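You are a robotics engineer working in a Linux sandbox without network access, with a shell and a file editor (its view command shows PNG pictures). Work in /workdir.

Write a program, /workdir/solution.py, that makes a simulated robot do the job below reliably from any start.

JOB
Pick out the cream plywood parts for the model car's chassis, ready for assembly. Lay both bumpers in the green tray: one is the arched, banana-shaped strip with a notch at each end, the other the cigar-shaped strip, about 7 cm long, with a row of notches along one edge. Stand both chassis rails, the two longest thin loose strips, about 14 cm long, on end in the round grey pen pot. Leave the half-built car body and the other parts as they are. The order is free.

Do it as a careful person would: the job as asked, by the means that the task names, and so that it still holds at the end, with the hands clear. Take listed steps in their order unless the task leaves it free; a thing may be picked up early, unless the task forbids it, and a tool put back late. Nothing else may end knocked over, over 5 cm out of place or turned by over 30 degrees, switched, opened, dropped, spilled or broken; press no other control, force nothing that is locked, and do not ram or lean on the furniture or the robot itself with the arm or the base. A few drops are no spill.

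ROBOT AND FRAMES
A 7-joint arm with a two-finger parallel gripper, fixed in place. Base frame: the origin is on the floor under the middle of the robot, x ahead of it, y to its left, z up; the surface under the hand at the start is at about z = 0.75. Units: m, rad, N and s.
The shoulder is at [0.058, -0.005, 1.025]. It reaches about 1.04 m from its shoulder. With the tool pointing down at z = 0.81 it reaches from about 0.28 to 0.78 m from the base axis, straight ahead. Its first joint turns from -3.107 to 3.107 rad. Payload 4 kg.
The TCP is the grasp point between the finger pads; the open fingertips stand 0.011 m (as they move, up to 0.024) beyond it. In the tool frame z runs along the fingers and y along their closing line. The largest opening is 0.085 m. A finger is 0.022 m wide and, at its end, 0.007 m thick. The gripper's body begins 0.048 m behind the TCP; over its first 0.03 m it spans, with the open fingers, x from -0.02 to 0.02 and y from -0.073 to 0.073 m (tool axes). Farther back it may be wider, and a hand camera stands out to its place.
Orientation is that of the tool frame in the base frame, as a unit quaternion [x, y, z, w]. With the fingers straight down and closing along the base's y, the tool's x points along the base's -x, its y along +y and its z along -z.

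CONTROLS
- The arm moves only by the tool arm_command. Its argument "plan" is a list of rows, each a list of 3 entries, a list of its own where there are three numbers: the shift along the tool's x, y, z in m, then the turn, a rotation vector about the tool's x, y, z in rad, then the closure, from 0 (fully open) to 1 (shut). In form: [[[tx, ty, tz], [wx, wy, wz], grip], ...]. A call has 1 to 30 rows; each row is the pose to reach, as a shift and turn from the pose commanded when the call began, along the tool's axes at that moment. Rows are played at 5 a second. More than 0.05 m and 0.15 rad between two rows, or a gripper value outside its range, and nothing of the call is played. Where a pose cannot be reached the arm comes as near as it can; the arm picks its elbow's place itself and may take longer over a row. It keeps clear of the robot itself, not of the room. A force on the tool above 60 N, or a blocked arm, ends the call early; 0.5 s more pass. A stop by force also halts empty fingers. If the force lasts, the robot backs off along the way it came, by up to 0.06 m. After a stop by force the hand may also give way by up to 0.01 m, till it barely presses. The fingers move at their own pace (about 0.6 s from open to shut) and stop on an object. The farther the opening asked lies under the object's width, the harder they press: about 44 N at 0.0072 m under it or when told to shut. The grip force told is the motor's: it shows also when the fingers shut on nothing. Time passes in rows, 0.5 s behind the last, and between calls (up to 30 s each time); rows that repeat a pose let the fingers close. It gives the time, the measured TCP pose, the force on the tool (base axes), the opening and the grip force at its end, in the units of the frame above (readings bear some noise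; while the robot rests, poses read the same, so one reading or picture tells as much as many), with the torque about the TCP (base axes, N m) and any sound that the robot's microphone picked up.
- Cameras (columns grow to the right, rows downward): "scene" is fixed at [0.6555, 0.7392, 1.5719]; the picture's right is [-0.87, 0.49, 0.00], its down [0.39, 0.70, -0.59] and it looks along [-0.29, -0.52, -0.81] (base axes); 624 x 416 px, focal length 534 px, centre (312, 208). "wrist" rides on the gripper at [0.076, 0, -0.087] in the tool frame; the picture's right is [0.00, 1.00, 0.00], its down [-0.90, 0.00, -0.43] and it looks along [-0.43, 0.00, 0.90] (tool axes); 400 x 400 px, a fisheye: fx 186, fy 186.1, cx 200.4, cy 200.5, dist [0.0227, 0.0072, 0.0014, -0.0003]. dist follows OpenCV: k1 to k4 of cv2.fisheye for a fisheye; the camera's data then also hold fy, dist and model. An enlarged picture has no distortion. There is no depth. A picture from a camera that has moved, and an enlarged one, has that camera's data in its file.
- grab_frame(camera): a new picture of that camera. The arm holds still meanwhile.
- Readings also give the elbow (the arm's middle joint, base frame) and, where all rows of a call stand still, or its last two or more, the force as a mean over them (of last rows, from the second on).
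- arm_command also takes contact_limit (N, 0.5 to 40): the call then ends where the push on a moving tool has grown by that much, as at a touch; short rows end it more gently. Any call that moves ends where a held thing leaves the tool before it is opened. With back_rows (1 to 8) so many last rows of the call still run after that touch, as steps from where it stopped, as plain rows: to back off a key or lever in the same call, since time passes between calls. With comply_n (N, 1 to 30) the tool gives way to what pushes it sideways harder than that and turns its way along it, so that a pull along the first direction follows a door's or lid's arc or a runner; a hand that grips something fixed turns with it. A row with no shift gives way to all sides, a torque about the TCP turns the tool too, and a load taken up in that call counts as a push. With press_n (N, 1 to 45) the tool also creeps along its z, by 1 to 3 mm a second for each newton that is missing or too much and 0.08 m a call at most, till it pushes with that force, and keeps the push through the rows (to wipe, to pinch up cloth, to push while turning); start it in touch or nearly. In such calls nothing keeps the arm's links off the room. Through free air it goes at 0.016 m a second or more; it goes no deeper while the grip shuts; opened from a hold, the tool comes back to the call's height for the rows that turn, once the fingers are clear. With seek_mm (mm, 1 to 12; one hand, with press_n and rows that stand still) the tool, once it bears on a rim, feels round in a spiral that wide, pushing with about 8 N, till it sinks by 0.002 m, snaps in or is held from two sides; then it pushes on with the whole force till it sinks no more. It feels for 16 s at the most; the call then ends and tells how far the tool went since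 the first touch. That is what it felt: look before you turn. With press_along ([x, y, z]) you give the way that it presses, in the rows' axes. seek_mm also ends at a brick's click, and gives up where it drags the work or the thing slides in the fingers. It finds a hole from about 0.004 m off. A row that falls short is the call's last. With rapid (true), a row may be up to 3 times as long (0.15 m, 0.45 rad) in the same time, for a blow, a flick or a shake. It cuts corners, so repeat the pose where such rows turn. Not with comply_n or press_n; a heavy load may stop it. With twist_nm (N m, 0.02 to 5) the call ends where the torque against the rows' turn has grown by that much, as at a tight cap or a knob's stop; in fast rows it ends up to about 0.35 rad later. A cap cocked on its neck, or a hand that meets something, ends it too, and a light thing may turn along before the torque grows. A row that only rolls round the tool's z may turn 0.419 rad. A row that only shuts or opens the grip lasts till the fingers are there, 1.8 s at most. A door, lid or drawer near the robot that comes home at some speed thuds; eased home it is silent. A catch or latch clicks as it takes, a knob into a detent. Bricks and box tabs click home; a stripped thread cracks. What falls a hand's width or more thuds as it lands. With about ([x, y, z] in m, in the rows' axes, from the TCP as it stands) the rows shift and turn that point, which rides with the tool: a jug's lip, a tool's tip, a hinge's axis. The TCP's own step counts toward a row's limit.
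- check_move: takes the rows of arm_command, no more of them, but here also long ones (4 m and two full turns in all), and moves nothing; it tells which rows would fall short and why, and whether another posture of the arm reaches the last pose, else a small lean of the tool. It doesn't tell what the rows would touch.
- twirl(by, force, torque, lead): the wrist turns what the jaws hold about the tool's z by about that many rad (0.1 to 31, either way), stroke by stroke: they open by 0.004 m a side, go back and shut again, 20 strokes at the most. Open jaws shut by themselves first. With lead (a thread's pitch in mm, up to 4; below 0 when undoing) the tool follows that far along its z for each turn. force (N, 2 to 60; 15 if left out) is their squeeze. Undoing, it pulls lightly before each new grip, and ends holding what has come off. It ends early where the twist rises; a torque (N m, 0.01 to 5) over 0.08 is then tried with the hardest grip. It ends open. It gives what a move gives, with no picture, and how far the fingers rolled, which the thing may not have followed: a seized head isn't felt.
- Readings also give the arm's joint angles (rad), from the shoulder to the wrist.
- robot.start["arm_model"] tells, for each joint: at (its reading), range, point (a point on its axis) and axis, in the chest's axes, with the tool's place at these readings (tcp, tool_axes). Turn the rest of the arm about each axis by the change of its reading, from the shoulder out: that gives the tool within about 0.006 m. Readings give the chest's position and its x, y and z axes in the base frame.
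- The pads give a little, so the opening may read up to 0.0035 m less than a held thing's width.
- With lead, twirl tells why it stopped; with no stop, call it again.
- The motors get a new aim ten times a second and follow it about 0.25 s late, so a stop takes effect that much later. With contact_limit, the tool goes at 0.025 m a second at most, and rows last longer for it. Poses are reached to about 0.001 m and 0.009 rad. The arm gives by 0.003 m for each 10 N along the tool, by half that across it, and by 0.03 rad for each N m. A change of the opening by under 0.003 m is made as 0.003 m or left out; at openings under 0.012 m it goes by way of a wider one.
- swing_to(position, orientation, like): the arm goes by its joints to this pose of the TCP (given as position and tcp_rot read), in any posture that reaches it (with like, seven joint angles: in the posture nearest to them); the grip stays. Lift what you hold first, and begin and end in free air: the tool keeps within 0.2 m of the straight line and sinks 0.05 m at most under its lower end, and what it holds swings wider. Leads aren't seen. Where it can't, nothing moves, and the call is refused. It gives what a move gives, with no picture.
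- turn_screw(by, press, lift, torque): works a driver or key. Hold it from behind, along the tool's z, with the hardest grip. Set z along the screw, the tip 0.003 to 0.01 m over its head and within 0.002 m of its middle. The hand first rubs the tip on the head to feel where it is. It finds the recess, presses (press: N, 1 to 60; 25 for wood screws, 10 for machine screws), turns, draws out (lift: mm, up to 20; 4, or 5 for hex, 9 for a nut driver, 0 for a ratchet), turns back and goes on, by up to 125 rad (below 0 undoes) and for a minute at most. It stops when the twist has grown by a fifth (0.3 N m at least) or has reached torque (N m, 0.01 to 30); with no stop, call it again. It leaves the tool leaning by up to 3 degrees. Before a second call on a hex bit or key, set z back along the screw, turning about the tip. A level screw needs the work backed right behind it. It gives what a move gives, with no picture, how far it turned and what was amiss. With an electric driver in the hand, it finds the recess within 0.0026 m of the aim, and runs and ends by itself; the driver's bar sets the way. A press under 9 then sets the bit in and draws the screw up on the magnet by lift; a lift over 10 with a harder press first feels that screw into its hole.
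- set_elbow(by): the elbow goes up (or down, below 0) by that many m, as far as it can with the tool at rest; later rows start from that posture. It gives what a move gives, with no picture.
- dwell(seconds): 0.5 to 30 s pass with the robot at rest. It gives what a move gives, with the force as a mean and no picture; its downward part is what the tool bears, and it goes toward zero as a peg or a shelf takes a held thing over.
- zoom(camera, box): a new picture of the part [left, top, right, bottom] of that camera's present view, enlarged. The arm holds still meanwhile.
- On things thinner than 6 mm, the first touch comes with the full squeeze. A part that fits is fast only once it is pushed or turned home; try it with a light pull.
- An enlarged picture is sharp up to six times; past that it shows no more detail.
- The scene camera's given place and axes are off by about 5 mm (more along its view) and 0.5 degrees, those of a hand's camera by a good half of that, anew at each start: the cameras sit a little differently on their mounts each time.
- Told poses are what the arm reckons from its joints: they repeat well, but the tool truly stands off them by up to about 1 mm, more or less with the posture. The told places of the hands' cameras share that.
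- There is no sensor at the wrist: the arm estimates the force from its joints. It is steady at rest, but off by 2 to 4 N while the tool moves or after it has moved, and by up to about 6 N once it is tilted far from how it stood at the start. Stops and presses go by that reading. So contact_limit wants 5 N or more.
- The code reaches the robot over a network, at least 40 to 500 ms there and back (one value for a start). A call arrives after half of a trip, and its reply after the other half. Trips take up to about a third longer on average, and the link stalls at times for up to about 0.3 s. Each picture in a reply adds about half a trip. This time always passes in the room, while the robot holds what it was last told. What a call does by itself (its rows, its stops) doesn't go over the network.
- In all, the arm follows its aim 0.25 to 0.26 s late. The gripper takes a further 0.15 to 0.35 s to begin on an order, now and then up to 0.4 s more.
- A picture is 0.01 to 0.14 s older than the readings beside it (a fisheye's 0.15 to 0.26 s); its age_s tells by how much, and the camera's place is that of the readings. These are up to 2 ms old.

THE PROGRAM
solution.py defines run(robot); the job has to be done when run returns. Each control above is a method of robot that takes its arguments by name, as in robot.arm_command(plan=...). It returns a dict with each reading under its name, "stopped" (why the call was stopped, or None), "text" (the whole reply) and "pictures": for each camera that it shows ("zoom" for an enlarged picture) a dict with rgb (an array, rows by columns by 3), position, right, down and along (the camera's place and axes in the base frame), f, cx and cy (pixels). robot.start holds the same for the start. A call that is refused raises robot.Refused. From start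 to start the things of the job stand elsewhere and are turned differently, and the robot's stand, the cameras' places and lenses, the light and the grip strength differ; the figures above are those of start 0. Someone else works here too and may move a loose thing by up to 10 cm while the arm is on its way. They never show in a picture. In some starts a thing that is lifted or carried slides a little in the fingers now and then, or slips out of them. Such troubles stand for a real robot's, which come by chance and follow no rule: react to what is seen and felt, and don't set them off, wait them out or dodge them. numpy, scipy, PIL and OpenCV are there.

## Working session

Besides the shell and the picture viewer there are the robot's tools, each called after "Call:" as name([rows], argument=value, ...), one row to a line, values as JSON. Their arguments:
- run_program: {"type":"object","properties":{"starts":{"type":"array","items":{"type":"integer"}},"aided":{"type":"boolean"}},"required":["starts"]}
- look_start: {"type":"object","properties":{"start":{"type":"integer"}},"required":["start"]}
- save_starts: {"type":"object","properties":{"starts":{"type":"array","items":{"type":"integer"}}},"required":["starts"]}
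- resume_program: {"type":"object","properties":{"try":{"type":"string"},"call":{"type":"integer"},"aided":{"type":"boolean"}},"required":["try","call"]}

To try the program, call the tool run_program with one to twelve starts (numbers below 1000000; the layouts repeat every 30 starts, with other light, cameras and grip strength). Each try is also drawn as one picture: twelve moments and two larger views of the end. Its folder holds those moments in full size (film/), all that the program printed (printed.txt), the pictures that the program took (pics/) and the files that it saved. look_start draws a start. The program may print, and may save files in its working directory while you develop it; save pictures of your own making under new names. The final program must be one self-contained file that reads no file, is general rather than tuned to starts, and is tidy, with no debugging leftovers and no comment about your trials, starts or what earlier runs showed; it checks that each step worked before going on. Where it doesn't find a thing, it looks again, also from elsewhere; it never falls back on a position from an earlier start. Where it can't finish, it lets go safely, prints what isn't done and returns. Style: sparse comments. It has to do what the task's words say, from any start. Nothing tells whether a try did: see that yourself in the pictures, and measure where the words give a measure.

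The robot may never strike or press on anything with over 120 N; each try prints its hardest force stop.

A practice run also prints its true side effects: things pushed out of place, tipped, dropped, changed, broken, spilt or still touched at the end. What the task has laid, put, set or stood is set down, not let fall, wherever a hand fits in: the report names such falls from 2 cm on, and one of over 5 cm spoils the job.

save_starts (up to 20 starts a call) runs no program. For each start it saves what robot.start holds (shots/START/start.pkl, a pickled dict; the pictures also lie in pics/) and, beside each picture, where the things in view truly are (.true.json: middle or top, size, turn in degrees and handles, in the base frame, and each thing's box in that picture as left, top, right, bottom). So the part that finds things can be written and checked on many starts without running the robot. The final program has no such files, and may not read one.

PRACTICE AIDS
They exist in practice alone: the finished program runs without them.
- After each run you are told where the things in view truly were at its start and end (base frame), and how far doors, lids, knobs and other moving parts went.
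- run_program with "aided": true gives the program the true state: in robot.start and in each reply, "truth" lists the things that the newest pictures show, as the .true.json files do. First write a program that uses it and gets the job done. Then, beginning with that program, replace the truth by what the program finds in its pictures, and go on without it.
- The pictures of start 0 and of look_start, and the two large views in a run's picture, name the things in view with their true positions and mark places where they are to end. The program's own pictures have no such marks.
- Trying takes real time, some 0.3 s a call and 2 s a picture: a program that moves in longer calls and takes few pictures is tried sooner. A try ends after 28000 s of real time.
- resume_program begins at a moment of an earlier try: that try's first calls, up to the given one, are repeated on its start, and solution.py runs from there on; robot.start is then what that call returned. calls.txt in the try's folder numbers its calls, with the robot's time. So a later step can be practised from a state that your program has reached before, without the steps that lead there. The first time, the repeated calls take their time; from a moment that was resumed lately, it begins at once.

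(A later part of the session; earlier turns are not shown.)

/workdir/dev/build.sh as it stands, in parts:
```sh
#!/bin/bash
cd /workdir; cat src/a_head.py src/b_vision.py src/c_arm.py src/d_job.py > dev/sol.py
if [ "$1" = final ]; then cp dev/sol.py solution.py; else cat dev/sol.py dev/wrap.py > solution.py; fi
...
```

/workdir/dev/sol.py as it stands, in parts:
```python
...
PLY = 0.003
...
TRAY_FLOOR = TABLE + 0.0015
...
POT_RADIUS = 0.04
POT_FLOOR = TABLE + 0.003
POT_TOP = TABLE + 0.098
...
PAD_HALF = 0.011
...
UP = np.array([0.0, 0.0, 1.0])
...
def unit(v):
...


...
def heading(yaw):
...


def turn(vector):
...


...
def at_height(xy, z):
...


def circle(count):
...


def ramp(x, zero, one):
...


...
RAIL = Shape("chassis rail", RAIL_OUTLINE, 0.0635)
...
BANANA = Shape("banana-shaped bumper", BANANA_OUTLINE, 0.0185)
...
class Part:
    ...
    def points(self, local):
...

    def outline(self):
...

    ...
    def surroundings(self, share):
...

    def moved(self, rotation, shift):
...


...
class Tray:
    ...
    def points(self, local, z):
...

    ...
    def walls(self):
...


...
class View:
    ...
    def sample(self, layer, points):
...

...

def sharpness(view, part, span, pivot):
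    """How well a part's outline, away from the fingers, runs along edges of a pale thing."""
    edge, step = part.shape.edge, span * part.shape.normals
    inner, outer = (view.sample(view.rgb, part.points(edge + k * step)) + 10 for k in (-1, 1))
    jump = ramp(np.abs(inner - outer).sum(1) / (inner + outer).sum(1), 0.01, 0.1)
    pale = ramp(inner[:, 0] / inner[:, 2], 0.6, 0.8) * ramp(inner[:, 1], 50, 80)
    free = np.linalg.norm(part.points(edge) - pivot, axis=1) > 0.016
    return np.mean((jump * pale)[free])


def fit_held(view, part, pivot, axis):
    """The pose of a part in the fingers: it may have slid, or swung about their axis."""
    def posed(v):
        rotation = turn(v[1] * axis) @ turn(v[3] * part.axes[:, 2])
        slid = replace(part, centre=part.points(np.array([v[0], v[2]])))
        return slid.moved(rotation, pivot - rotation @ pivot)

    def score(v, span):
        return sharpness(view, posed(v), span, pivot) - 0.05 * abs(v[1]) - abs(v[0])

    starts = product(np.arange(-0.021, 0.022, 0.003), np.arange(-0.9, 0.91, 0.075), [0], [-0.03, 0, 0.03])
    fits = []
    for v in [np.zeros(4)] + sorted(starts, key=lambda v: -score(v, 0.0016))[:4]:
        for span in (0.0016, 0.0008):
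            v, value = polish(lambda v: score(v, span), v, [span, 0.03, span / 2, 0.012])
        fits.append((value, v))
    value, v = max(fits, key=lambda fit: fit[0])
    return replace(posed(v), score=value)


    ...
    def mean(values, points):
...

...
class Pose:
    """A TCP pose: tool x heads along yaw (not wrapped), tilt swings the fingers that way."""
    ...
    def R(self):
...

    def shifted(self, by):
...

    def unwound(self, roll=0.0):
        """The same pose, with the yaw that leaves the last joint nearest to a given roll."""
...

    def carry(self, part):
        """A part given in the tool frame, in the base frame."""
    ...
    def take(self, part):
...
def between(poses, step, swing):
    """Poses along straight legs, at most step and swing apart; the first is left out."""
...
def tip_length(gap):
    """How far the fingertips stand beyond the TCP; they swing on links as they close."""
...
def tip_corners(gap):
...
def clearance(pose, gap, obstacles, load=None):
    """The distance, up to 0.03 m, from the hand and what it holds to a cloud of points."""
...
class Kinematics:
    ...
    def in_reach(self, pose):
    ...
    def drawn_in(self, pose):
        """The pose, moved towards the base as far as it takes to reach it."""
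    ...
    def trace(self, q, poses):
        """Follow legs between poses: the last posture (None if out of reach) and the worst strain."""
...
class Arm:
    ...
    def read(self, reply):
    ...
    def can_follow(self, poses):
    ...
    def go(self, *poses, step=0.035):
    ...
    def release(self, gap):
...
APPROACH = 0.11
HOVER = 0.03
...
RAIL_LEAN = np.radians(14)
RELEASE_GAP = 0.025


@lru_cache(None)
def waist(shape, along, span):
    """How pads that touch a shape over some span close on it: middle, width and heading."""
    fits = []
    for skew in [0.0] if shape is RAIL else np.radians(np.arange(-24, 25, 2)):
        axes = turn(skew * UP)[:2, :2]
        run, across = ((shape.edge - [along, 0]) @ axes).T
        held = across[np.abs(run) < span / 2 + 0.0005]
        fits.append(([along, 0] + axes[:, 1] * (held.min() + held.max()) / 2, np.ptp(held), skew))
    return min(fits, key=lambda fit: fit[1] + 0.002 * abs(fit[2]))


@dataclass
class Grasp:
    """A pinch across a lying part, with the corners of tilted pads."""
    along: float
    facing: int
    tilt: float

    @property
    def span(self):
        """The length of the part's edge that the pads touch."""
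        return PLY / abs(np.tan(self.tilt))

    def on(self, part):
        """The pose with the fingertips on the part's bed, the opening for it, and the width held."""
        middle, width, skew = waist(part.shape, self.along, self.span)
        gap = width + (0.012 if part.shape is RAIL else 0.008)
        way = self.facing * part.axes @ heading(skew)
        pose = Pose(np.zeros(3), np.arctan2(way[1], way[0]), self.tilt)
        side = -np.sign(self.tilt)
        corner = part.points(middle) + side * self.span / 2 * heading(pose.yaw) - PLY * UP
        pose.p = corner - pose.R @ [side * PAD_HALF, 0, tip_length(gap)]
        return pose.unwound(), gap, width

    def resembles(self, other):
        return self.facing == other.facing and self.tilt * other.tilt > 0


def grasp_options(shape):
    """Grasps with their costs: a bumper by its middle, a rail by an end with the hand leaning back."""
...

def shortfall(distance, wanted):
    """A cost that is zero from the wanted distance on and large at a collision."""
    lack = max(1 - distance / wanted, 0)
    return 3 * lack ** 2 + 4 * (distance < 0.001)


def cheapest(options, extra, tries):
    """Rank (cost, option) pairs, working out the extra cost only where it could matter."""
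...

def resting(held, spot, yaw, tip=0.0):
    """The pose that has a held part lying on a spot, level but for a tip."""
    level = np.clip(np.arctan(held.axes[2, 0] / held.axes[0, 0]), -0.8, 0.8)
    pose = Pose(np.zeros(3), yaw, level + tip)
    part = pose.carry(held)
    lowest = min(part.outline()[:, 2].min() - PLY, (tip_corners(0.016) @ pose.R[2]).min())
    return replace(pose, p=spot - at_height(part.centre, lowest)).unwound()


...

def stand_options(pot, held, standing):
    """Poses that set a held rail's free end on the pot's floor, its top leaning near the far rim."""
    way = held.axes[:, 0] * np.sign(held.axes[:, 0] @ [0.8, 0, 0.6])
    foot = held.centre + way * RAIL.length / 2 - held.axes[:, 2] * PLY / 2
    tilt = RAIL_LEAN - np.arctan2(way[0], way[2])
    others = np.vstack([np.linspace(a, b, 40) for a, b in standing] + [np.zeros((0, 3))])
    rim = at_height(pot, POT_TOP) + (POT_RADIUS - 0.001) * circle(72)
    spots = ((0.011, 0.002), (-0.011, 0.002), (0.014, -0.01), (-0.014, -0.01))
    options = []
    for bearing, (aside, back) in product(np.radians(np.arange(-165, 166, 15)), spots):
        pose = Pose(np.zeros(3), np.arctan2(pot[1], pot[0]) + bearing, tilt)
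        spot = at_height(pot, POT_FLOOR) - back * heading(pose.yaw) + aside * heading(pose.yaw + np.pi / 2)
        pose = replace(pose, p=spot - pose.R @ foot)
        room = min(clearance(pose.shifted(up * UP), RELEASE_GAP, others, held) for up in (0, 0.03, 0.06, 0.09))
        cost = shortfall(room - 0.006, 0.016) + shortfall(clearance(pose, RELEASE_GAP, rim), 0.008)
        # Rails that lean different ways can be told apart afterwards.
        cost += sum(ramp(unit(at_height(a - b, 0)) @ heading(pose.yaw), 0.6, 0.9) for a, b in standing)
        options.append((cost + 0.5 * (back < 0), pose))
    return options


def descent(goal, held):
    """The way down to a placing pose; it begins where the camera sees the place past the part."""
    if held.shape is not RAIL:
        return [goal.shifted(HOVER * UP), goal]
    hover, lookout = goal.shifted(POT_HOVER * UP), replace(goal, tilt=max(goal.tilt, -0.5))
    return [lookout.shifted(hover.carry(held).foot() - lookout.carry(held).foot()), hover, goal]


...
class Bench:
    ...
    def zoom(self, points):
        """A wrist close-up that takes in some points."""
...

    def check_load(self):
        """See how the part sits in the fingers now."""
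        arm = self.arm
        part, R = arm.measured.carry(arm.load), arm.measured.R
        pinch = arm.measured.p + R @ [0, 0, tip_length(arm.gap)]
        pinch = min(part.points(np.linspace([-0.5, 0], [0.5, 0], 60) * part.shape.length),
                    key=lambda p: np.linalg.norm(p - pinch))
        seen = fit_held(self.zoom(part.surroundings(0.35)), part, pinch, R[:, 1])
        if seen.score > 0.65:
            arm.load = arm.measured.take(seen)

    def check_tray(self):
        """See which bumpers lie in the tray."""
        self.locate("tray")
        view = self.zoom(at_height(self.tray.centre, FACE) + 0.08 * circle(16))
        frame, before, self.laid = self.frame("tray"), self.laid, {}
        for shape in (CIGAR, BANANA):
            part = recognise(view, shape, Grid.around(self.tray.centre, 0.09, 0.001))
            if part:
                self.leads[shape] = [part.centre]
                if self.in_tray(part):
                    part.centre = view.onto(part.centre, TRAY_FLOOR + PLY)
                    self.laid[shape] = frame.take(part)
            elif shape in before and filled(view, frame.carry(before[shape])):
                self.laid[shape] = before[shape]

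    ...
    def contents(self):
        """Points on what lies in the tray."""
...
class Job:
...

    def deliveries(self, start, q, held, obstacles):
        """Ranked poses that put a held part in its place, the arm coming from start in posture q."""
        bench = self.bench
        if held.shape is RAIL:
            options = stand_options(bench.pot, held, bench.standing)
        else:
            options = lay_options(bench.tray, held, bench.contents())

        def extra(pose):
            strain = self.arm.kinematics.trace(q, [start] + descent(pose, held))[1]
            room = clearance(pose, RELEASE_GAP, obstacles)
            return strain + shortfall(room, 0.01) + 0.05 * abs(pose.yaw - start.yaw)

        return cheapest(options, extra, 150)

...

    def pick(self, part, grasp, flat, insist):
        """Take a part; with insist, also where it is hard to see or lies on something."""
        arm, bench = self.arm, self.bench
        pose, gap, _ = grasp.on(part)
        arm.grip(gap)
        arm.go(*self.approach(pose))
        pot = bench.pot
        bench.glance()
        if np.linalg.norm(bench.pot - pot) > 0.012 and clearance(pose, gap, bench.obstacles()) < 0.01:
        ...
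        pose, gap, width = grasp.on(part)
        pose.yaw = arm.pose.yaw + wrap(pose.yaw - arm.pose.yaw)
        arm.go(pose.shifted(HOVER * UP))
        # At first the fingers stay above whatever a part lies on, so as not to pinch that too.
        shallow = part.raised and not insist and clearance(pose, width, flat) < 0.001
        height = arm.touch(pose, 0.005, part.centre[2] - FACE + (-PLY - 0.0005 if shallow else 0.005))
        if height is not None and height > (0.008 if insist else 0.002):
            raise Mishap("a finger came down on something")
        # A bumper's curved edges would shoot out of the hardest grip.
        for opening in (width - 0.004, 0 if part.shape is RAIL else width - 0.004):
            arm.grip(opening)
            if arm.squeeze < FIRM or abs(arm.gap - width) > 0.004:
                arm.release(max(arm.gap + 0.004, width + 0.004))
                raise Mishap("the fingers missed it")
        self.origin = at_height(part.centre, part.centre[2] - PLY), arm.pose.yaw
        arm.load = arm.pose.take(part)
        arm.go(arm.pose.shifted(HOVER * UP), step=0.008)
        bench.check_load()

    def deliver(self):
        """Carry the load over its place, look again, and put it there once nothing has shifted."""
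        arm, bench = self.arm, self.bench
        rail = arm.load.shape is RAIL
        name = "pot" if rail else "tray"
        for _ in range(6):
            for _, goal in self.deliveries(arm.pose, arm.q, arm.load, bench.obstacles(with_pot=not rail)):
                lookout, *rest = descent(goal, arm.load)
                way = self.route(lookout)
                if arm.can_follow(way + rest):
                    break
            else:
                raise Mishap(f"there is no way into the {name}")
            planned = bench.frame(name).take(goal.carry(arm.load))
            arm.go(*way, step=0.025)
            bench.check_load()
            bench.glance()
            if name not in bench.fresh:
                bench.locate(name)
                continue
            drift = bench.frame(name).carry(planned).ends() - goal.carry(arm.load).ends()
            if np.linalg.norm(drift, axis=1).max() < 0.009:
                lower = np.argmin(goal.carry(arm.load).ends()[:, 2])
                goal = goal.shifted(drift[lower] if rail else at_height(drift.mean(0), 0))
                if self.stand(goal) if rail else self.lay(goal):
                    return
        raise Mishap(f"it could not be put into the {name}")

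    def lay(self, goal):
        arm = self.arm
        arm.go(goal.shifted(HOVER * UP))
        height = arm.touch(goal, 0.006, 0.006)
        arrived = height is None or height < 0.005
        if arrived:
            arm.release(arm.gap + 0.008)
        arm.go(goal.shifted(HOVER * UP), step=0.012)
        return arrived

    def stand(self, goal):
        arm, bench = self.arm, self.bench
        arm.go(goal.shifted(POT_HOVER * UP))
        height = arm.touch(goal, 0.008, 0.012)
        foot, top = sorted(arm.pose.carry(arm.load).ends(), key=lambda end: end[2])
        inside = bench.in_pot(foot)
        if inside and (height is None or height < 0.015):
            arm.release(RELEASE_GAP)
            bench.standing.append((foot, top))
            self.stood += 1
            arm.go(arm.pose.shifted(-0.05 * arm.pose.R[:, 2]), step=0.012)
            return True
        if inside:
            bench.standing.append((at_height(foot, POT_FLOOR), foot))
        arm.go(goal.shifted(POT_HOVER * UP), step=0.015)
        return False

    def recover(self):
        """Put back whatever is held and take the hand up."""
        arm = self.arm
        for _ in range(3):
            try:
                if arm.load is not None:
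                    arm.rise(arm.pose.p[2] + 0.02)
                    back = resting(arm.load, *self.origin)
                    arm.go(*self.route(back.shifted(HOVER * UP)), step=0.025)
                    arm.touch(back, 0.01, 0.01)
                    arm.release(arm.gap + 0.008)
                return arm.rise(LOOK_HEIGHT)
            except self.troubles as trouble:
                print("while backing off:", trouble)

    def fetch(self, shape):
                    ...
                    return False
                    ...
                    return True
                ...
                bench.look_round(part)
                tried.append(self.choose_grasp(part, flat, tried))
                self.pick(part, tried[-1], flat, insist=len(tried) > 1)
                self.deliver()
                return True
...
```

View /workdir/dev/o.png

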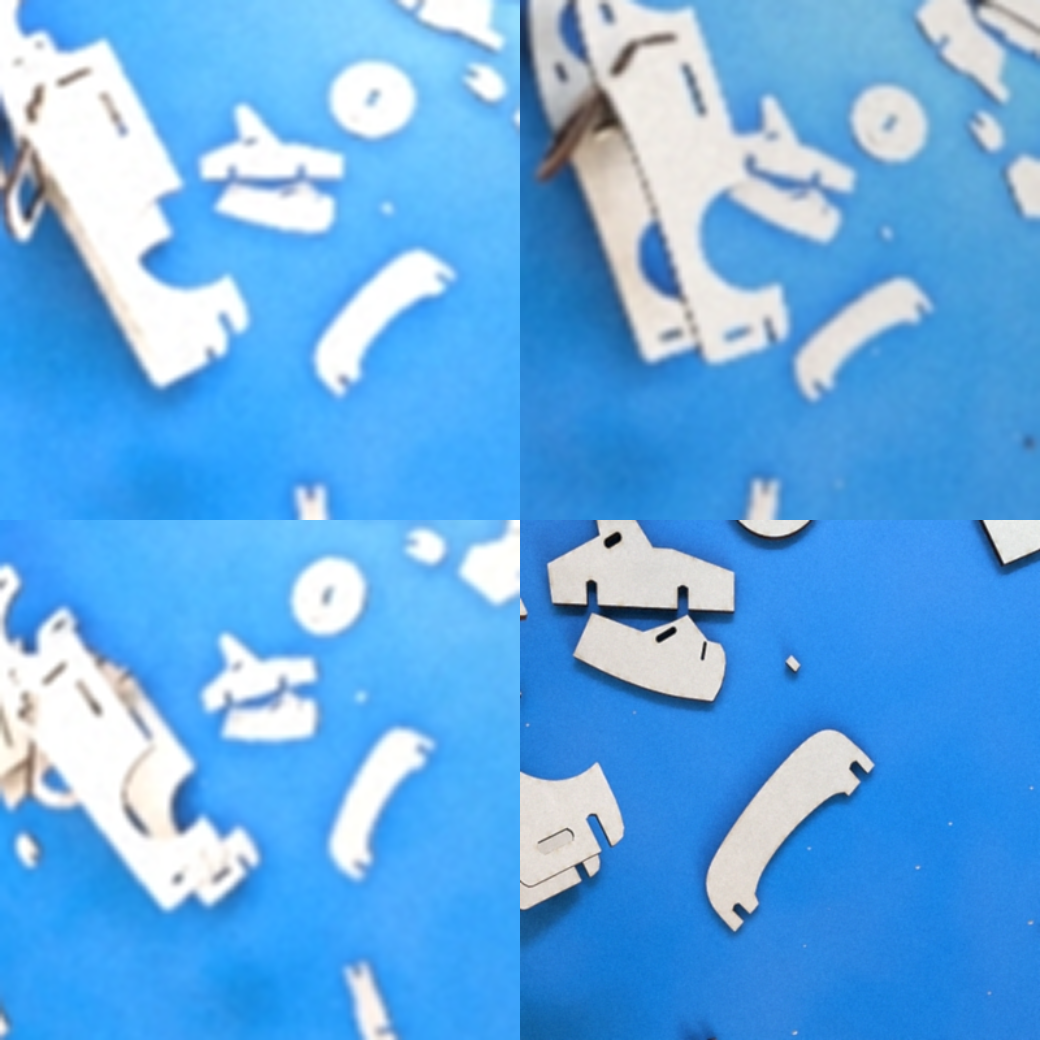

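```bash
cd /workdir; cat dev/e3b.py; echo ------; cat dev/e4.py; echo -----; cat runs/021_start0/printed.txt | head -60
```

```text
SEED = 2
G = [(12, -9), (12, 9), (12, -14), (12, 14), (8, 9), (8, -9), (0, 9), (0, -9), (0, 21), (-8, -9), (4, -5), (12, 5)]
TRIALS = [('X', a, t, f) for _ in range(2) for a, t in G for f in (0, 1)]
------

def lengthwise(part, tilt, facing, y=-0.0115):
    way = facing * part.axes[:, 1]
    width = 0.063; gap = width + 0.007
    pose = Pose(np.zeros(3), np.arctan2(way[1], way[0]), facing * tilt)
    if abs(tilt) < 1e-6:
        p = part.points(np.array([0, -0.004])) - pose.R @ [0, 0, tip_length(gap)]
    else:
        corner = np.array([-np.sign(pose.tilt) * PAD_HALF, 0, tip_length(gap)])
        p = part.points(np.array([0, y if tilt > 0 else 0.0])) - pose.R @ corner
    return replace(pose, p=p - PLY * UP).unwound(), gap, width

def run(robot):
    last = {}
    class R:
        Refused = robot.Refused; start = robot.start
        def __getattr__(s, n):
            f = getattr(robot, n)
            def g(**kw):
                r = f(**kw)
                for t in r.get('truth', []):
                    if t['name'] == 'rear bumper': last.update(t)
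                if 'ft_force' in r: last['F'] = r['ft_force'][2]
                return r
            return g
    job = Job(R()); arm, bench = job.arm, job.bench
    bench.survey(); job.check(CIGAR); job.check(RAIL)
    job.fetch(CIGAR)
    part, view = bench.find(BANANA); flat = litter(view, part)
    job.pick(part, job.choose_grasp(part, flat, []), flat, False)
    SPOT = np.array([0.56, 0.02, TABLE])
    def put(yaw):
        back = resting(arm.load, SPOT, yaw); back.yaw = arm.pose.yaw + wrap(back.yaw - arm.pose.yaw)
        arm.go(back.shifted(0.02 * UP))
        arm.touch(back, 0.004, 0.006)
        p = arm.pose.carry(arm.load)
        arm.release(min(arm.gap + 0.008, FULL_GAP)); arm.go(arm.pose.shifted(0.03 * UP))
        return lying(BANANA, at_height(p.centre, FACE), p.yaw, np.sign(np.linalg.det(p.axes)))
    arm.rise(0.9); arm.go(replace(arm.pose, p=at_height(SPOT, arm.pose.p[2])))
    part = put(arm.pose.yaw)
    rng = np.random.default_rng(SEED)
    for kind, along, tilt, full in TRIALS:
        try:
            def plan(part):
                opts = []
                for facing in (1, -1):
                    if kind == 'L': opts.append(lengthwise(part, np.radians(tilt), facing))
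                    else: opts.append(Grasp(along / 1000, facing, facing * np.radians(tilt)).on(part))
                return min(opts, key=lambda o: abs(o[0].yaw - 0.04))
            pose, gap, width = plan(part)
            arm.closure = 1 - gap / FULL_GAP
            arm.go(pose.shifted(HOVER * UP))
            seen = bench.confirm(part)
            if seen is None:
                bench.leads[BANANA] = [part.centre]
                part = bench.find(BANANA)[0]
                pose, gap, width = plan(part); arm.closure = 1 - gap / FULL_GAP
                arm.go(pose.shifted(HOVER * UP)); seen = bench.confirm(part)
            part = seen or part
            pose, gap, width = plan(part)
            pose.yaw = arm.pose.yaw + wrap(pose.yaw - arm.pose.yaw)
            arm.go(pose.shifted(0.005 * UP))
            h = arm.touch(pose, 0.004, 0.005); z = arm.measured.p[2]
            msg = f"{kind} along={along:+d} tilt={tilt:+d} full={full} w={1000*width:.1f} h={1000*(h or 0):.1f} gap0={1000*arm.gap:.1f}"
            if kind == 'L':
                arm.closure = 1 - (width + 0.001) / FULL_GAP
                arm.play([arm.pose.shifted((tip_length(width) - tip_length(gap) - 0.0003) * np.cos(pose.tilt) * UP)] * 2)
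                z = arm.measured.p[2]
            for opening in (width - 0.004, 0)[:1 + full]:
                arm.grip(opening)
                msg += f" | dz={1000*(arm.measured.p[2]-z):.1f} gap={1000*arm.gap:.1f} g={arm.squeeze} F={last['F']} t={last['tilt']}"
            arm.load = arm.pose.take(part)
            up = arm.pose.shifted(HOVER * UP)
            try:
                arm.go(up, step=0.008)
                arm.go(replace(up.shifted([0.03, 0.03, 0]), yaw=up.yaw + 0.3), up)
                msg += f" | held gap={1000*arm.gap:.1f} tilt={last['tilt']} z={last['centre'][2]}"
                ok = last['centre'][2] > 0.77
            except Mishap as e:
                msg += f" | LOST {e} moved={np.linalg.norm(np.array(last['centre'])[:2]-part.centre[:2])*1000:.0f}"; ok = False
            print(msg, flush=True)
            if ok:
                part = put(0.04 + rng.uniform(-0.6, 0.6))
            else:
                arm.load = None; arm.go(arm.pose.shifted(0.01 * UP)); arm.grip(gap)
                part = replace(part, centre=at_height(last['centre'], FACE))
        except Mishap as e:
            print('mishap', e); arm.load = None; arm.grip(0.08); arm.rise(0.85)
-----
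X along=+12 tilt=-9 full=0 w=18.0 h=-0.1 gap0=26.0 | dz=0.3 gap=19.1 g=21.5 F=0.7 t=0 | held gap=19.1 tilt=0 z=0.781
X along=+12 tilt=-9 full=1 w=18.0 h=-0.2 gap0=27.1 | dz=0.4 gap=19.1 g=25.1 F=1.1 t=0 | dz=0.4 gap=19.1 g=44.0 F=1.3 t=0 | held gap=19.1 tilt=0 z=0.781
X along=+12 tilt=+9 full=0 w=17.0 h=-0.3 gap0=24.8 | dz=0.6 gap=15.2 g=16.7 F=1.9 t=0 | held gap=15.2 tilt=1 z=0.781
X along=+12 tilt=+9 full=1 w=17.0 h=-0.2 gap0=23.7 | dz=0.5 gap=15.2 g=16.7 F=0.9 t=0 | dz=0.5 gap=15.2 g=43.9 F=1.4 t=0 | held gap=15.2 tilt=1 z=0.781
X along=+12 tilt=-14 full=0 w=16.4 h=-0.2 gap0=23.9 | dz=0.9 gap=16.3 g=16.7 F=1.5 t=2 | held gap=16.3 tilt=2 z=0.78
X along=+12 tilt=-14 full=1 w=16.4 h=-0.4 gap0=23.9 | dz=0.7 gap=16.3 g=16.7 F=2.3 t=1 | dz=0.7 gap=16.3 g=43.6 F=2.3 t=1 | held gap=16.3 tilt=1 z=0.781
X along=+12 tilt=+14 full=0 w=16.3 h=-0.3 gap0=23.9 | dz=0.5 gap=15.2 g=16.5 F=0.8 t=0 | held gap=15.2 tilt=0 z=0.781
X along=+12 tilt=+14 full=1 w=16.3 h=-0.4 gap0=23.7 | dz=0.4 gap=15.2 g=16.4 F=2.2 t=1 | dz=0.5 gap=15.2 g=43.7 F=2.4 t=1 | held gap=15.2 tilt=1 z=0.781
X along=+8 tilt=+9 full=0 w=16.4 h=-0.3 gap0=23.2 | dz=1.1 gap=14.5 g=17.7 F=1.0 t=0 | held gap=14.5 tilt=0 z=0.781
X along=+8 tilt=+9 full=1 w=16.4 h=-0.4 gap0=25.3 | dz=0.5 gap=14.7 g=16.0 F=0.6 t=0 | dz=0.5 gap=14.7 g=44.7 F=0.5 t=0 | held gap=14.7 tilt=0 z=0.781
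X along=+8 tilt=-9 full=0 w=16.5 h=-0.4 gap0=25.5 | dz=0.4 gap=16.3 g=17.2 F=1.1 t=0 | held gap=16.3 tilt=0 z=0.781
X along=+8 tilt=-9 full=1 w=16.5 h=-0.5 gap0=24.4 | dz=1.5 gap=16.1 g=17.0 F=1.6 t=2 | dz=1.5 gap=16.1 g=43.7 F=3.6 t=2 | held gap=16.1 tilt=2 z=0.78
X along=+0 tilt=+9 full=0 w=15.2 h=0.2 gap0=14.5 | dz=0.4 gap=14.5 g=17.2 F=1.5 t=0 | held gap=14.5 tilt=0 z=0.781
X along=+0 tilt=+9 full=1 w=15.2 h=-0.3 gap0=22.3 | dz=0.4 gap=14.5 g=16.0 F=-0.6 t=0 | dz=0.4 gap=14.5 g=43.8 F=-0.7 t=0 | held gap=14.5 tilt=0 z=0.782
X along=+0 tilt=-9 full=0 w=15.4 h=-0.2 gap0=22.3 | dz=0.2 gap=15.6 g=21.3 F=-0.7 t=0 | held gap=15.6 tilt=0 z=0.781
X along=+0 tilt=-9 full=1 w=15.4 h=-0.1 gap0=23.7 | dz=0.3 gap=15.6 g=20.8 F=-0.4 t=0 | dz=0.1 gap=15.6 g=43.8 F=1.3 t=0 | held gap=15.6 tilt=0 z=0.781
X along=+0 tilt=+21 full=0 w=14.7 h=-0.2 gap0=23.2 | dz=0.2 gap=14.5 g=16.8 F=-1.6 t=0 | held gap=14.5 tilt=0 z=0.781
X along=+0 tilt=+21 full=1 w=14.7 h=-0.3 gap0=22.8 | dz=0.4 gap=14.5 g=17.1 F=-1.1 t=0 | dz=0.4 gap=14.5 g=43.8 F=-1.8 t=0 | held gap=14.5 tilt=0 z=0.781
X along=-8 tilt=-9 full=0 w=15.8 h=-0.3 gap0=22.3 | dz=0.7 gap=14.7 g=16.8 F=1.6 t=1 | held gap=14.7 tilt=2 z=0.781
X along=-8 tilt=-9 full=1 w=15.8 h=-0.3 gap0=22.8 | dz=0.5 gap=14.7 g=16.8 F=1.9 t=1 | dz=0.5 gap=14.7 g=44.1 F=2.3 t=0 | held gap=14.7 tilt=1 z=0.781
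X along=+4 tilt=-5 full=0 w=19.2 h=-0.3 gap0=27.6 | dz=0.4 gap=19.6 g=20.9 F=1.7 t=0 | held gap=19.6 tilt=0 z=0.781
X along=+4 tilt=-5 full=1 w=19.2 h=-0.3 gap0=27.6 | dz=0.5 gap=19.6 g=17.3 F=1.1 t=0 | dz=2.9 gap=0.0 g=33.9 F=1.4 t=0 | LOST the part slipped out of the fingers moved=1
X along=+12 tilt=+5 full=0 w=19.1 h=-0.2 gap0=26.9 | dz=0.7 gap=15.6 g=1.4 F=1.3 t=0 | held gap=14.7 tilt=0 z=0.751
X along=+12 tilt=+5 full=1 w=19.1 h=-0.3 gap0=26.9 | dz=1.5 gap=14.7 g=0.1 F=1.9 t=0 | dz=3.0 gap=0.0 g=33.6 F=4.0 t=0 | LOST the part slipped out of the fingers moved=2
X along=+12 tilt=-9 full=0 w=18.0 h=-0.1 gap0=26.9 | dz=0.5 gap=19.1 g=21.5 F=0.9 t=0 | held gap=19.1 tilt=0 z=0.782
X along=+12 tilt=-9 full=1 w=18.0 h=0.1 gap0=19.1 | dz=0.1 gap=19.1 g=21.5 F=2.2 t=0 | dz=0.4 gap=19.1 g=44.1 F=2.7 t=1 | LOST the part slipped out of the fingers moved=6
X along=+12 tilt=+9 full=0 w=17.0 h=-0.3 gap0=26.0 | dz=0.7 gap=15.2 g=15.7 F=0.4 t=0 | held gap=15.2 tilt=0 z=0.781
X along=+12 tilt=+9 full=1 w=17.0 h=-0.1 gap0=25.3 | dz=0.5 gap=15.2 g=16.7 F=0.7 t=1 | dz=0.6 gap=15.2 g=44.4 F=1.0 t=1 | held gap=15.2 tilt=1 z=0.781
X along=+12 tilt=-14 full=0 w=16.4 h=-0.3 gap0=23.7 | dz=0.3 gap=16.3 g=16.9 F=0.1 t=0 | held gap=16.3 tilt=1 z=0.782
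X along=+12 tilt=-14 full=1 w=16.4 h=-0.3 gap0=24.8 | dz=0.3 gap=16.3 g=16.9 F=-0.7 t=0 | dz=0.4 gap=16.3 g=43.8 F=-0.9 t=0 | held gap=16.3 tilt=0 z=0.781
X along=+12 tilt=+14 full=0 w=16.3 h=-0.3 gap0=23.9 | dz=0.3 gap=15.6 g=16.3 F=-0.7 t=0 | held gap=15.6 tilt=0 z=0.781
X along=+12 tilt=+14 full=1 w=16.3 h=-0.2 gap0=23.7 | dz=0.3 gap=15.2 g=16.4 F=-1.2 t=0 | dz=0.3 gap=15.2 g=43.7 F=-1.3 t=0 | held gap=15.2 tilt=0 z=0.781
X along=+8 tilt=+9 full=0 w=16.4 h=-0.3 gap0=23.2 | dz=1.2 gap=14.5 g=16.2 F=1.4 t=0 | held gap=14.5 tilt=0 z=0.781
X along=+8 tilt=+9 full=1 w=16.4 h=-0.5 gap0=25.3 | dz=0.8 gap=14.7 g=17.1 F=2.0 t=0 | dz=0.8 gap=14.7 g=43.8 F=2.2 t=0 | held gap=14.7 tilt=1 z=0.781
X along=+8 tilt=-9 full=0 w=16.5 h=-0.3 gap0=25.5 | dz=1.3 gap=16.3 g=18.0 F=1.8 t=0 | held gap=16.3 tilt=3 z=0.779
X along=+8 tilt=-9 full=1 w=16.5 h=-0.1 gap0=23.9 | dz=0.5 gap=16.3 g=17.0 F=2.0 t=1 | dz=0.8 gap=16.3 g=43.5 F=2.6 t=2 | held gap=16.3 tilt=2 z=0.78
X along=+0 tilt=+9 full=0 w=15.2 h=-0.2 gap0=20.7 | dz=0.5 gap=14.7 g=17.0 F=1.7 t=0 | held gap=14.7 tilt=0 z=0.781
X along=+0 tilt=+9 full=1 w=15.2 h=-0.4 gap0=22.8 | dz=0.3 gap=14.5 g=16.5 F=0.3 t=0 | dz=0.4 gap=14.5 g=43.7 F=0.1 t=0 | held gap=14.5 tilt=0 z=0.781
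X along=+0 tilt=-9 full=0 w=15.4 h=-0.3 gap0=22.3 | dz=0.3 gap=15.6 g=21.5 F=-0.1 t=0 | held gap=15.6 tilt=0 z=0.781
X along=+0 tilt=-9 full=1 w=15.4 h=-0.3 gap0=23.7 | dz=0.4 gap=15.6 g=21.1 F=1.1 t=0 | dz=0.8 gap=15.6 g=43.8 F=2.1 t=1 | held gap=15.6 tilt=1 z=0.781
X along=+0 tilt=+21 full=0 w=14.7 h=-0.2 gap0=20.0 | dz=0.3 gap=14.5 g=16.8 F=1.2 t=1 | held gap=14.5 tilt=1 z=0.781
X along=+0 tilt=+21 full=1 w=14.7 h=-0.5 gap0=22.8 | dz=0.4 gap=14.5 g=17.0 F=-1.4 t=0 | dz=0.4 gap=14.5 g=43.8 F=-1.6 t=0 | held gap=14.5 tilt=0 z=0.781
X along=-8 tilt=-9 full=0 w=15.8 h=-0.1 gap0=22.3 | dz=0.3 gap=14.7 g=16.8 F=2.1 t=2 | held gap=14.7 tilt=2 z=0.782
X along=-8 tilt=-9 full=1 w=15.8 h=-0.2 gap0=23.2 | dz=1.0 gap=14.7 g=16.4 F=0.8 t=0 | dz=1.0 gap=14.7 g=44.6 F=2.1 t=0 | held gap=14.7 tilt=0 z=0.781
X along=+4 tilt=-5 full=0 w=19.2 h=-0.5 gap0=27.1 | dz=0.4 gap=19.6 g=17.0 F=1.8 t=0 | held gap=19.6 tilt=0 z=0.781
X along=+4 tilt=-5 full=1 w=19.2 h=-0.5 gap0=27.6 | dz=0.4 gap=19.6 g=20.5 F=-0.9 t=0 | dz=0.5 gap=19.6 g=43.6 F=-1.1 t=0 | held gap=19.6 tilt=0 z=0.782
X along=+12 tilt=+5 full=0 w=19.1 h=-0.5 gap0=28.1 | dz=2.1 gap=15.2 g=0.2 F=0.6 t=12 | held gap=15.2 tilt=0 z=0.751
X along=+12 tilt=+5 full=1 w=19.1 h=-0.3 gap0=27.1 | dz=1.1 gap=15.6 g=1.6 F=1.4 t=0 | dz=2.9 gap=0.0 g=34.0 F=-1.0 t=0 | LOST the part slipped out of the fingers moved=5
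```

```bash
cd /workdir; grep '^L' runs/020_start5/printed.txt; grep -c . runs/020_start5/calls.txt
```

```text
L along=+0 tilt=+0 full=0 w=63.0 h=-0.3 gap0=69.9 | dz=0.5 gap=62.9 g=18.9 F=0.9 t=0 | held gap=62.9 tilt=0 z=0.781
L along=+0 tilt=+7 full=0 w=63.0 h=0.8 gap0=68.0 | dz=0.1 gap=62.9 g=18.6 F=1.9 t=0 | held gap=62.9 tilt=0 z=0.78
L along=+0 tilt=+14 full=0 w=63.0 h=1.5 gap0=64.0 | dz=0.4 gap=62.9 g=18.8 F=1.5 t=0 | held gap=62.9 tilt=0 z=0.78
L along=+0 tilt=+21 full=0 w=63.0 h=1.4 gap0=64.4 | dz=0.7 gap=62.9 g=18.1 F=2.4 t=0 | held gap=62.9 tilt=0 z=0.781
L along=+0 tilt=+29 full=0 w=63.0 h=1.3 gap0=64.4 | dz=0.1 gap=63.3 g=17.5 F=2.3 t=0 | held gap=63.3 tilt=0 z=0.78
L along=+0 tilt=-14 full=0 w=63.0 h=-0.2 gap0=71.2 | dz=1.1 gap=61.6 g=16.9 F=2.2 t=0 | LOST the part slipped out of the fingers moved=5
L along=+0 tilt=+0 full=1 w=63.0 h=-0.3 gap0=70.5 | dz=0.1 gap=63.3 g=18.5 F=0.3 t=0 | dz=0.1 gap=62.9 g=23.7 F=0.4 t=0 | held gap=62.9 tilt=0 z=0.781
L along=+0 tilt=+7 full=1 w=63.0 h=1.5 gap0=64.0 | dz=0.0 gap=62.9 g=18.7 F=1.8 t=0 | dz=0.1 gap=62.9 g=23.1 F=2.0 t=0 | held gap=62.9 tilt=0 z=0.781
L along=+0 tilt=+14 full=1 w=63.0 h=-0.4 gap0=70.9 | dz=0.7 gap=62.9 g=18.4 F=3.0 t=0 | dz=0.8 gap=62.9 g=23.5 F=3.0 t=0 | held gap=62.9 tilt=0 z=0.781
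L along=+0 tilt=+21 full=1 w=63.0 h=-0.3 gap0=71.2 | dz=0.5 gap=62.9 g=18.1 F=1.9 t=0 | dz=0.5 gap=62.9 g=23.5 F=2.0 t=0 | held gap=62.9 tilt=0 z=0.78
L along=+0 tilt=+29 full=1 w=63.0 h=0.5 gap0=68.8 | dz=0.1 gap=63.3 g=17.2 F=1.2 t=0 | dz=0.2 gap=62.9 g=23.1 F=1.0 t=0 | held gap=62.9 tilt=0 z=0.781
L along=+0 tilt=-14 full=1 w=63.0 h=1.4 gap0=64.0 | dz=1.1 gap=61.6 g=18.0 F=3.0 t=0 | dz=1.1 gap=61.6 g=22.9 F=3.4 t=0 | LOST the part slipped out of the fingers moved=5
1004
```

```bash
cd /workdir; cat > dev/ed.py <<'EOF'
A,B,C,D='src/a_head.py','src/b_vision.py','src/c_arm.py','src/d_job.py'
def sub(path, old, new, count=1):
    s=open(path).read()
    assert s.count(old)>=1,(path,old)
    assert count!=1 or s.count(old)==1,(path,old,s.count(old))
    open(path,'w').write(s.replace(old,new))
def block(path, start, end, new):
    s=open(path).read()
    assert s.count(start)==1,(start,s.count(start))
    a=s.index(start); b=s.index(end,a+1)
    open(path,'w').write(s[:a]+new+s[b:])
EOF
python - <<'EOF'
import sys; sys.path.insert(0,'dev')
from ed import *
block(D,'@lru_cache(None)','def shortfall(','''@lru_cache(None)
def waist(shape, along, span, endwise):
    """How pads that touch a shape over some span close on it: middle, width and heading."""
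    if endwise:
        origin, skews = [0, along], [90]
    else:
        origin, skews = [along, 0], [0] if shape is RAIL else range(-24, 25, 2)
    fits = []
    for skew in np.radians(skews):
        axes = turn(skew * UP)[:2, :2]
        run, across = ((shape.edge - origin) @ axes).T
        held = across[np.abs(run) < span / 2 + 0.0005]
        fits.append((origin + axes[:, 1] * (held.min() + held.max()) / 2, np.ptp(held), skew))
    return min(fits, key=lambda fit: fit[1] + 0.002 * abs(fit[2]))


def pad_span(tilt):
    """The length of a lying part's edge that a tilted pad touches."""
    return PLY / abs(np.tan(tilt))


@dataclass
class Grasp:
    """A pinch on a lying part with the corners of tilted pads: across it, or end to end."""
    along: float
    facing: int
    tilt: float
    endwise: bool = False

    def on(self, part):
        """The pose with the fingertips on the part's bed, the opening for it, and the width held."""
        span, side = pad_span(self.tilt), -np.sign(self.tilt)
        middle, width, skew = waist(part.shape, self.along, span, self.endwise)
        gap = width + (0.012 if part.shape is RAIL else 0.008)
        way = self.facing * part.axes @ heading(skew)
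        pose = Pose(np.zeros(3), np.arctan2(way[1], way[0]), self.tilt)
        corner = part.points(middle) + side * span / 2 * heading(pose.yaw) - PLY * UP
        pose.p = corner - pose.R @ [side * PAD_HALF, 0, tip_length(gap)]
        return pose.unwound(), gap, width

    def resembles(self, other):
        return (self.facing, self.endwise) == (other.facing, other.endwise) and self.tilt * other.tilt > 0


def grasp_options(shape):
    """Grasps with their costs: a rail by an end with the hand leaning back, a bumper by its middle."""
    if shape is RAIL:
        spots = [(-0.049, 1, 0), (0.0445, -1, 0.3), (-0.057, 1, 0.7), (0.06, -1, 0.7)]
        tilts = [(30, 0), (20, 0.3), (38, 0.5), (12, 1.2)]
    else:
        spots = [(x / 1000, facing, abs(x) / 16) for x in range(-12, 13, 4) for facing in (1, -1)]
        tilts = [(sign * tilt, cost) for tilt, cost in ((21, 0), (14, 0.1), (29, 0.4), (9, 0.8))
                 for sign in (1, -1)]
    for degrees, tilt_cost in tilts:
        tilt = np.radians(degrees)
        for along, facing, cost in spots:
            spare = shape.hold - abs(along) - pad_span(tilt) / 2
            if spare > 0:
                yield tilt_cost + cost + 2 * ramp(spare, 0.006, 0), Grasp(along, facing, tilt)
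        if shape is BANANA:
            # Its ends are parallel only at the tips of its legs, so the pads' corners go there.
            along = shape.corners[:, 1].min() - 0.001 + pad_span(tilt) / 2
            yield tilt_cost, Grasp(along, int(np.sign(tilt)), tilt, endwise=True)


''')
block(D,'def resting(','def stand_options(','''def resting(held, gap, spot, yaw, tip=0.0):
    """The pose that has a held part lying on a spot along a heading, level but for a tip."""
    level = np.clip(np.arctan2(held.axes[0, 2], -held.axes[2, 2]), -0.8, 0.8)
    pose = Pose(np.zeros(3), 0.0, level + tip)
    pose.yaw = yaw - pose.carry(held).yaw
    part = pose.carry(held)
    lowest = min(part.outline()[:, 2].min() - PLY, (tip_corners(gap) @ pose.R[2]).min())
    return replace(pose, p=spot - at_height(part.centre, lowest)).unwound()


def lay_options(tray, held, gap, laid):
    """Poses that lay a held bumper in the tray, with their costs; it leaves room for the other."""
    slots = [(0, side * y, 0, cost) for side in (1, -1) for y, cost in ((0.021, 0), (0.009, 0.7))]
    slots += [(side * 0.026, 0, yaw, 2) for side in (1, -1) for yaw in (55, 70, 110, 125)]
    if len(laid):
        slots += product((-0.03, -0.012, 0.012, 0.03), (-0.018, 0, 0.018), range(0, 180, 30), [0.7])
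    obstacles = np.vstack([tray.walls(), laid])
    for (x, y, yaw, cost), flip, tip in product(slots, (0, 180), (0, 0.2, -0.2)):
        pose = resting(held, gap, tray.points([x, y], TRAY_FLOOR), tray.yaw + np.radians(yaw + flip), tip)
        room = min(tray.room(pose.carry(held).outline()).min(),
                   clearance(pose, gap + RELEASE, obstacles, held))
        yield cost + 15 * abs(tip) + shortfall(room, 0.011), pose


''')
sub(D,'RELEASE_GAP = 0.025\n','RELEASE = 0.009\n')
block(D,'def stand_options(','def descent(','''def stand_options(pot, held, gap, standing):
    """Poses that set a held rail's free end on the pot's floor, its top leaning near the far rim."""
    way = held.axes[:, 0] * np.sign(held.axes[:, 0] @ [0.8, 0, 0.6])
    foot = held.centre + way * RAIL.length / 2 - held.axes[:, 2] * PLY / 2
    tilt = RAIL_LEAN - np.arctan2(way[0], way[2])
    others = np.vstack([np.linspace(a, b, 40) for a, b in standing] + [np.zeros((0, 3))])
    rim = at_height(pot, POT_TOP) + (POT_RADIUS - 0.001) * circle(72)
    spots = ((0.011, 0.002), (-0.011, 0.002), (0.014, -0.01), (-0.014, -0.01))
    for bearing, (aside, back) in product(np.radians(np.arange(-165, 166, 15)), spots):
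        pose = Pose(np.zeros(3), np.arctan2(pot[1], pot[0]) + bearing, tilt)
        ahead = heading(pose.yaw)
        pose.p = at_height(pot, POT_FLOOR) - back * ahead + aside * np.cross(UP, ahead) - pose.R @ foot
        room = min(clearance(pose.shifted(up * UP), gap + RELEASE, others, held)
                   for up in (0, 0.03, 0.06, 0.09))
        cost = shortfall(room - 0.006, 0.016) + shortfall(clearance(pose, gap + RELEASE, rim), 0.008)
        # Rails that lean different ways can be told apart afterwards.
        cost += sum(ramp(unit(at_height(a - b, 0)) @ ahead, 0.6, 0.9) for a, b in standing)
        yield cost + 0.5 * (back < 0), pose


''')
block(D,'    def check_load(self):','    def check_tray(','''    def check_load(self):
        """See how the part sits in the fingers now."""
        arm = self.arm
        part, normal = arm.measured.carry(arm.load), arm.measured.R @ arm.load.axes[:, 2]
        tips = [[0, side * arm.gap / 2, tip_length(arm.gap)] for side in (-1, 1)]
        pads = arm.measured.p + tips @ arm.measured.R.T
        pads -= np.outer((pads - part.centre) @ normal, normal)
        seen = fit_held(self.zoom(part.surroundings(0.35)), part, pads)
        if seen.score > 0.65:
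            arm.load = arm.measured.take(seen)

''')
block(B,'def sharpness(','    starts = product(','''def sharpness(view, part, span, pads):
    """How well a part's outline, away from the fingers, runs along edges of a pale thing."""
    edge, step = part.shape.edge, span * part.shape.normals
    inner, outer = (view.sample(view.rgb, part.points(edge + k * step)) + 10 for k in (-1, 1))
    jump = ramp(np.abs(inner - outer).sum(1) / (inner + outer).sum(1), 0.01, 0.1)
    pale = ramp(inner[:, 0] / inner[:, 2], 0.6, 0.8) * ramp(inner[:, 1], 50, 80)
    free = np.linalg.norm(part.outline() - pads[:, None], axis=-1).min(0) > 0.014
    return np.mean((jump * pale)[free])


def fit_held(view, part, pads):
    """The pose of a part between two pads: it may have slid, or swung about their axis."""
    pivot, axis, normal = pads.mean(0), unit(pads[1] - pads[0]), part.axes[:, 2]
    way = np.cross(axis, normal)

    def posed(v):
        rotation = turn(v[1] * axis) @ turn(v[3] * normal)
        slid = replace(part, centre=part.centre + v[0] * way + v[2] * axis)
        return slid.moved(rotation, pivot - rotation @ pivot)

    def score(v, span):
        return sharpness(view, posed(v), span, pads) - 0.05 * abs(v[1]) - abs(v[0])

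''')
block(D,'    def deliveries(','    def pick(','''    def deliveries(self, start, q, held, gap, obstacles):
        """Ranked poses that put a held part in its place, the arm coming from start in posture q."""
        bench = self.bench
        if held.shape is RAIL:
            options = stand_options(bench.pot, held, gap, bench.standing)
        else:
            options = lay_options(bench.tray, held, gap, bench.contents())

        def extra(pose):
            kinematics, (lookout, *rest) = self.arm.kinematics, descent(pose, held)
            strain = kinematics.trace(q, [start, *kinematics.way(start, lookout), lookout, *rest])[1]
            room = clearance(pose, gap + RELEASE, obstacles)
            return strain + shortfall(room, 0.01) + 0.05 * abs(pose.yaw - start.yaw)

        return cheapest(options, extra, 150)

    def approach(self, pose):
        """The way to a grasp: across at the present height, then part of the way down."""
        kinematics, start = self.arm.kinematics, self.arm.pose
        across = kinematics.way(start, replace(pose, p=at_height(pose.p, start.p[2])))
        return across[1:] + [kinematics.drawn_in(pose.shifted(APPROACH * UP))]

    def choose_grasp(self, part, flat, tried):
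        """The best grasp that is clear of the neighbours and lets the part be put in its place."""
        arm, tall = self.arm, self.bench.obstacles()
        tall = tall[np.linalg.norm(tall[:, :2] - part.centre[:2], axis=1) < 0.3]
        beyond = self.bench.obstacles(with_pot=part.shape is not RAIL)
        options = []
        for cost, grasp in grasp_options(part.shape):
            pose, gap, _ = grasp.on(part)
            down = between([self.approach(pose)[-1], pose.shifted(HOVER * UP), pose], 0.016, 1)
            room = min(clearance(step, gap, tall) for step in down)
            if room > -0.002 and arm.kinematics.in_reach(pose):
                cost += shortfall(room, 0.012) + shortfall(clearance(pose, gap, flat), 0.004)
                cost += sum(2.0 * (grasp == other) + 1.5 * grasp.resembles(other) for other in tried)
                options.append((cost, grasp))

        def extra(grasp):
            pose, _, width = grasp.on(part)
            hover = pose.shifted(HOVER * UP)
            q, strain = arm.kinematics.trace(arm.q, [arm.pose, *self.approach(pose), hover, pose, hover])
            ends = self.deliveries(hover, q, pose.take(part), width, beyond) if q is not None else []
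            return strain + ends[0][0] if ends else np.inf

        for _, grasp in cheapest(options, extra, 400):
            pose = grasp.on(part)[0]
            if arm.can_follow(self.approach(pose) + [pose.shifted(HOVER * UP), pose]):
                return grasp
        return None

''')
sub(D,'''        # A bumper's curved edges''','''        lengthening = tip_length(width) - tip_length(arm.gap)
        if lengthening > 0.001:
            arm.go(arm.pose.shifted((0.0004 - lengthening) * arm.pose.R[:, 2]))
        # A bumper's curved edges''')
sub(D,"part.centre[2] - PLY), arm.pose.yaw","part.centre[2] - PLY), part.yaw")
sub(D,'''            for _, goal in self.deliveries(arm.pose, arm.q, arm.load, bench.obstacles(with_pot=not rail)):
''','''            obstacles = bench.obstacles(with_pot=not rail)
            for _, goal in self.deliveries(arm.pose, arm.q, arm.load, arm.gap, obstacles):
''')
sub(D,'arm.release(arm.gap + 0.008)','arm.release(arm.gap + RELEASE)',2)
sub(D,'arm.release(RELEASE_GAP)','arm.release(arm.gap + RELEASE + 0.003)')
sub(D,'resting(arm.load, *self.origin)','resting(arm.load, arm.gap, *self.origin)')
sub(D,'''                tried.append(self.choose_grasp(part, flat, tried))
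                self.pick(part, tried[-1], flat, insist=len(tried) > 1)
''','''                grasp = self.choose_grasp(part, flat, tried)
                if grasp is None:
                    print(f"{shape.name}: there is no safe way to take it")
                    return False
                tried.append(grasp)
                self.pick(part, grasp, flat, insist=len(tried) > 1)
''')
EOF
dev/build.sh; grep -n RELEASE_GAP dev/sol.py; python dev/t6.py runs/022_start4 76
```

```text
1641 solution.py
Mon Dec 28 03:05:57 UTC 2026
30 find (array([0.5795, 0.4063, 0.753 ]), np.float64(0.9697721357439831)) 6.8
36 choose_grasp Grasp(along=0.0, facing=1, tilt=np.float64(0.24434609527920614), endwise=False) 8.5
42 confirm (array([0.5793, 0.4047, 0.753 ]), np.float64(0.9644944632941589)) 0.2
cigar-shaped bumper: the arm fell short
while backing off: the arm fell short
while backing off: the arm fell short
while backing off: stopped in row 9: the force on the tool changed by as much as was asked; the commanded pose now lies on the row's line, as far along as the tool got
cigar-shaped bumper: the arm fell short
while backing off: the arm fell short
while backing off: the arm fell short
while backing off: the arm fell short
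cigar-shaped bumper: the arm fell short
while backing off: the arm fell short
while backing off: the arm fell short
while backing off: the arm fell short
```

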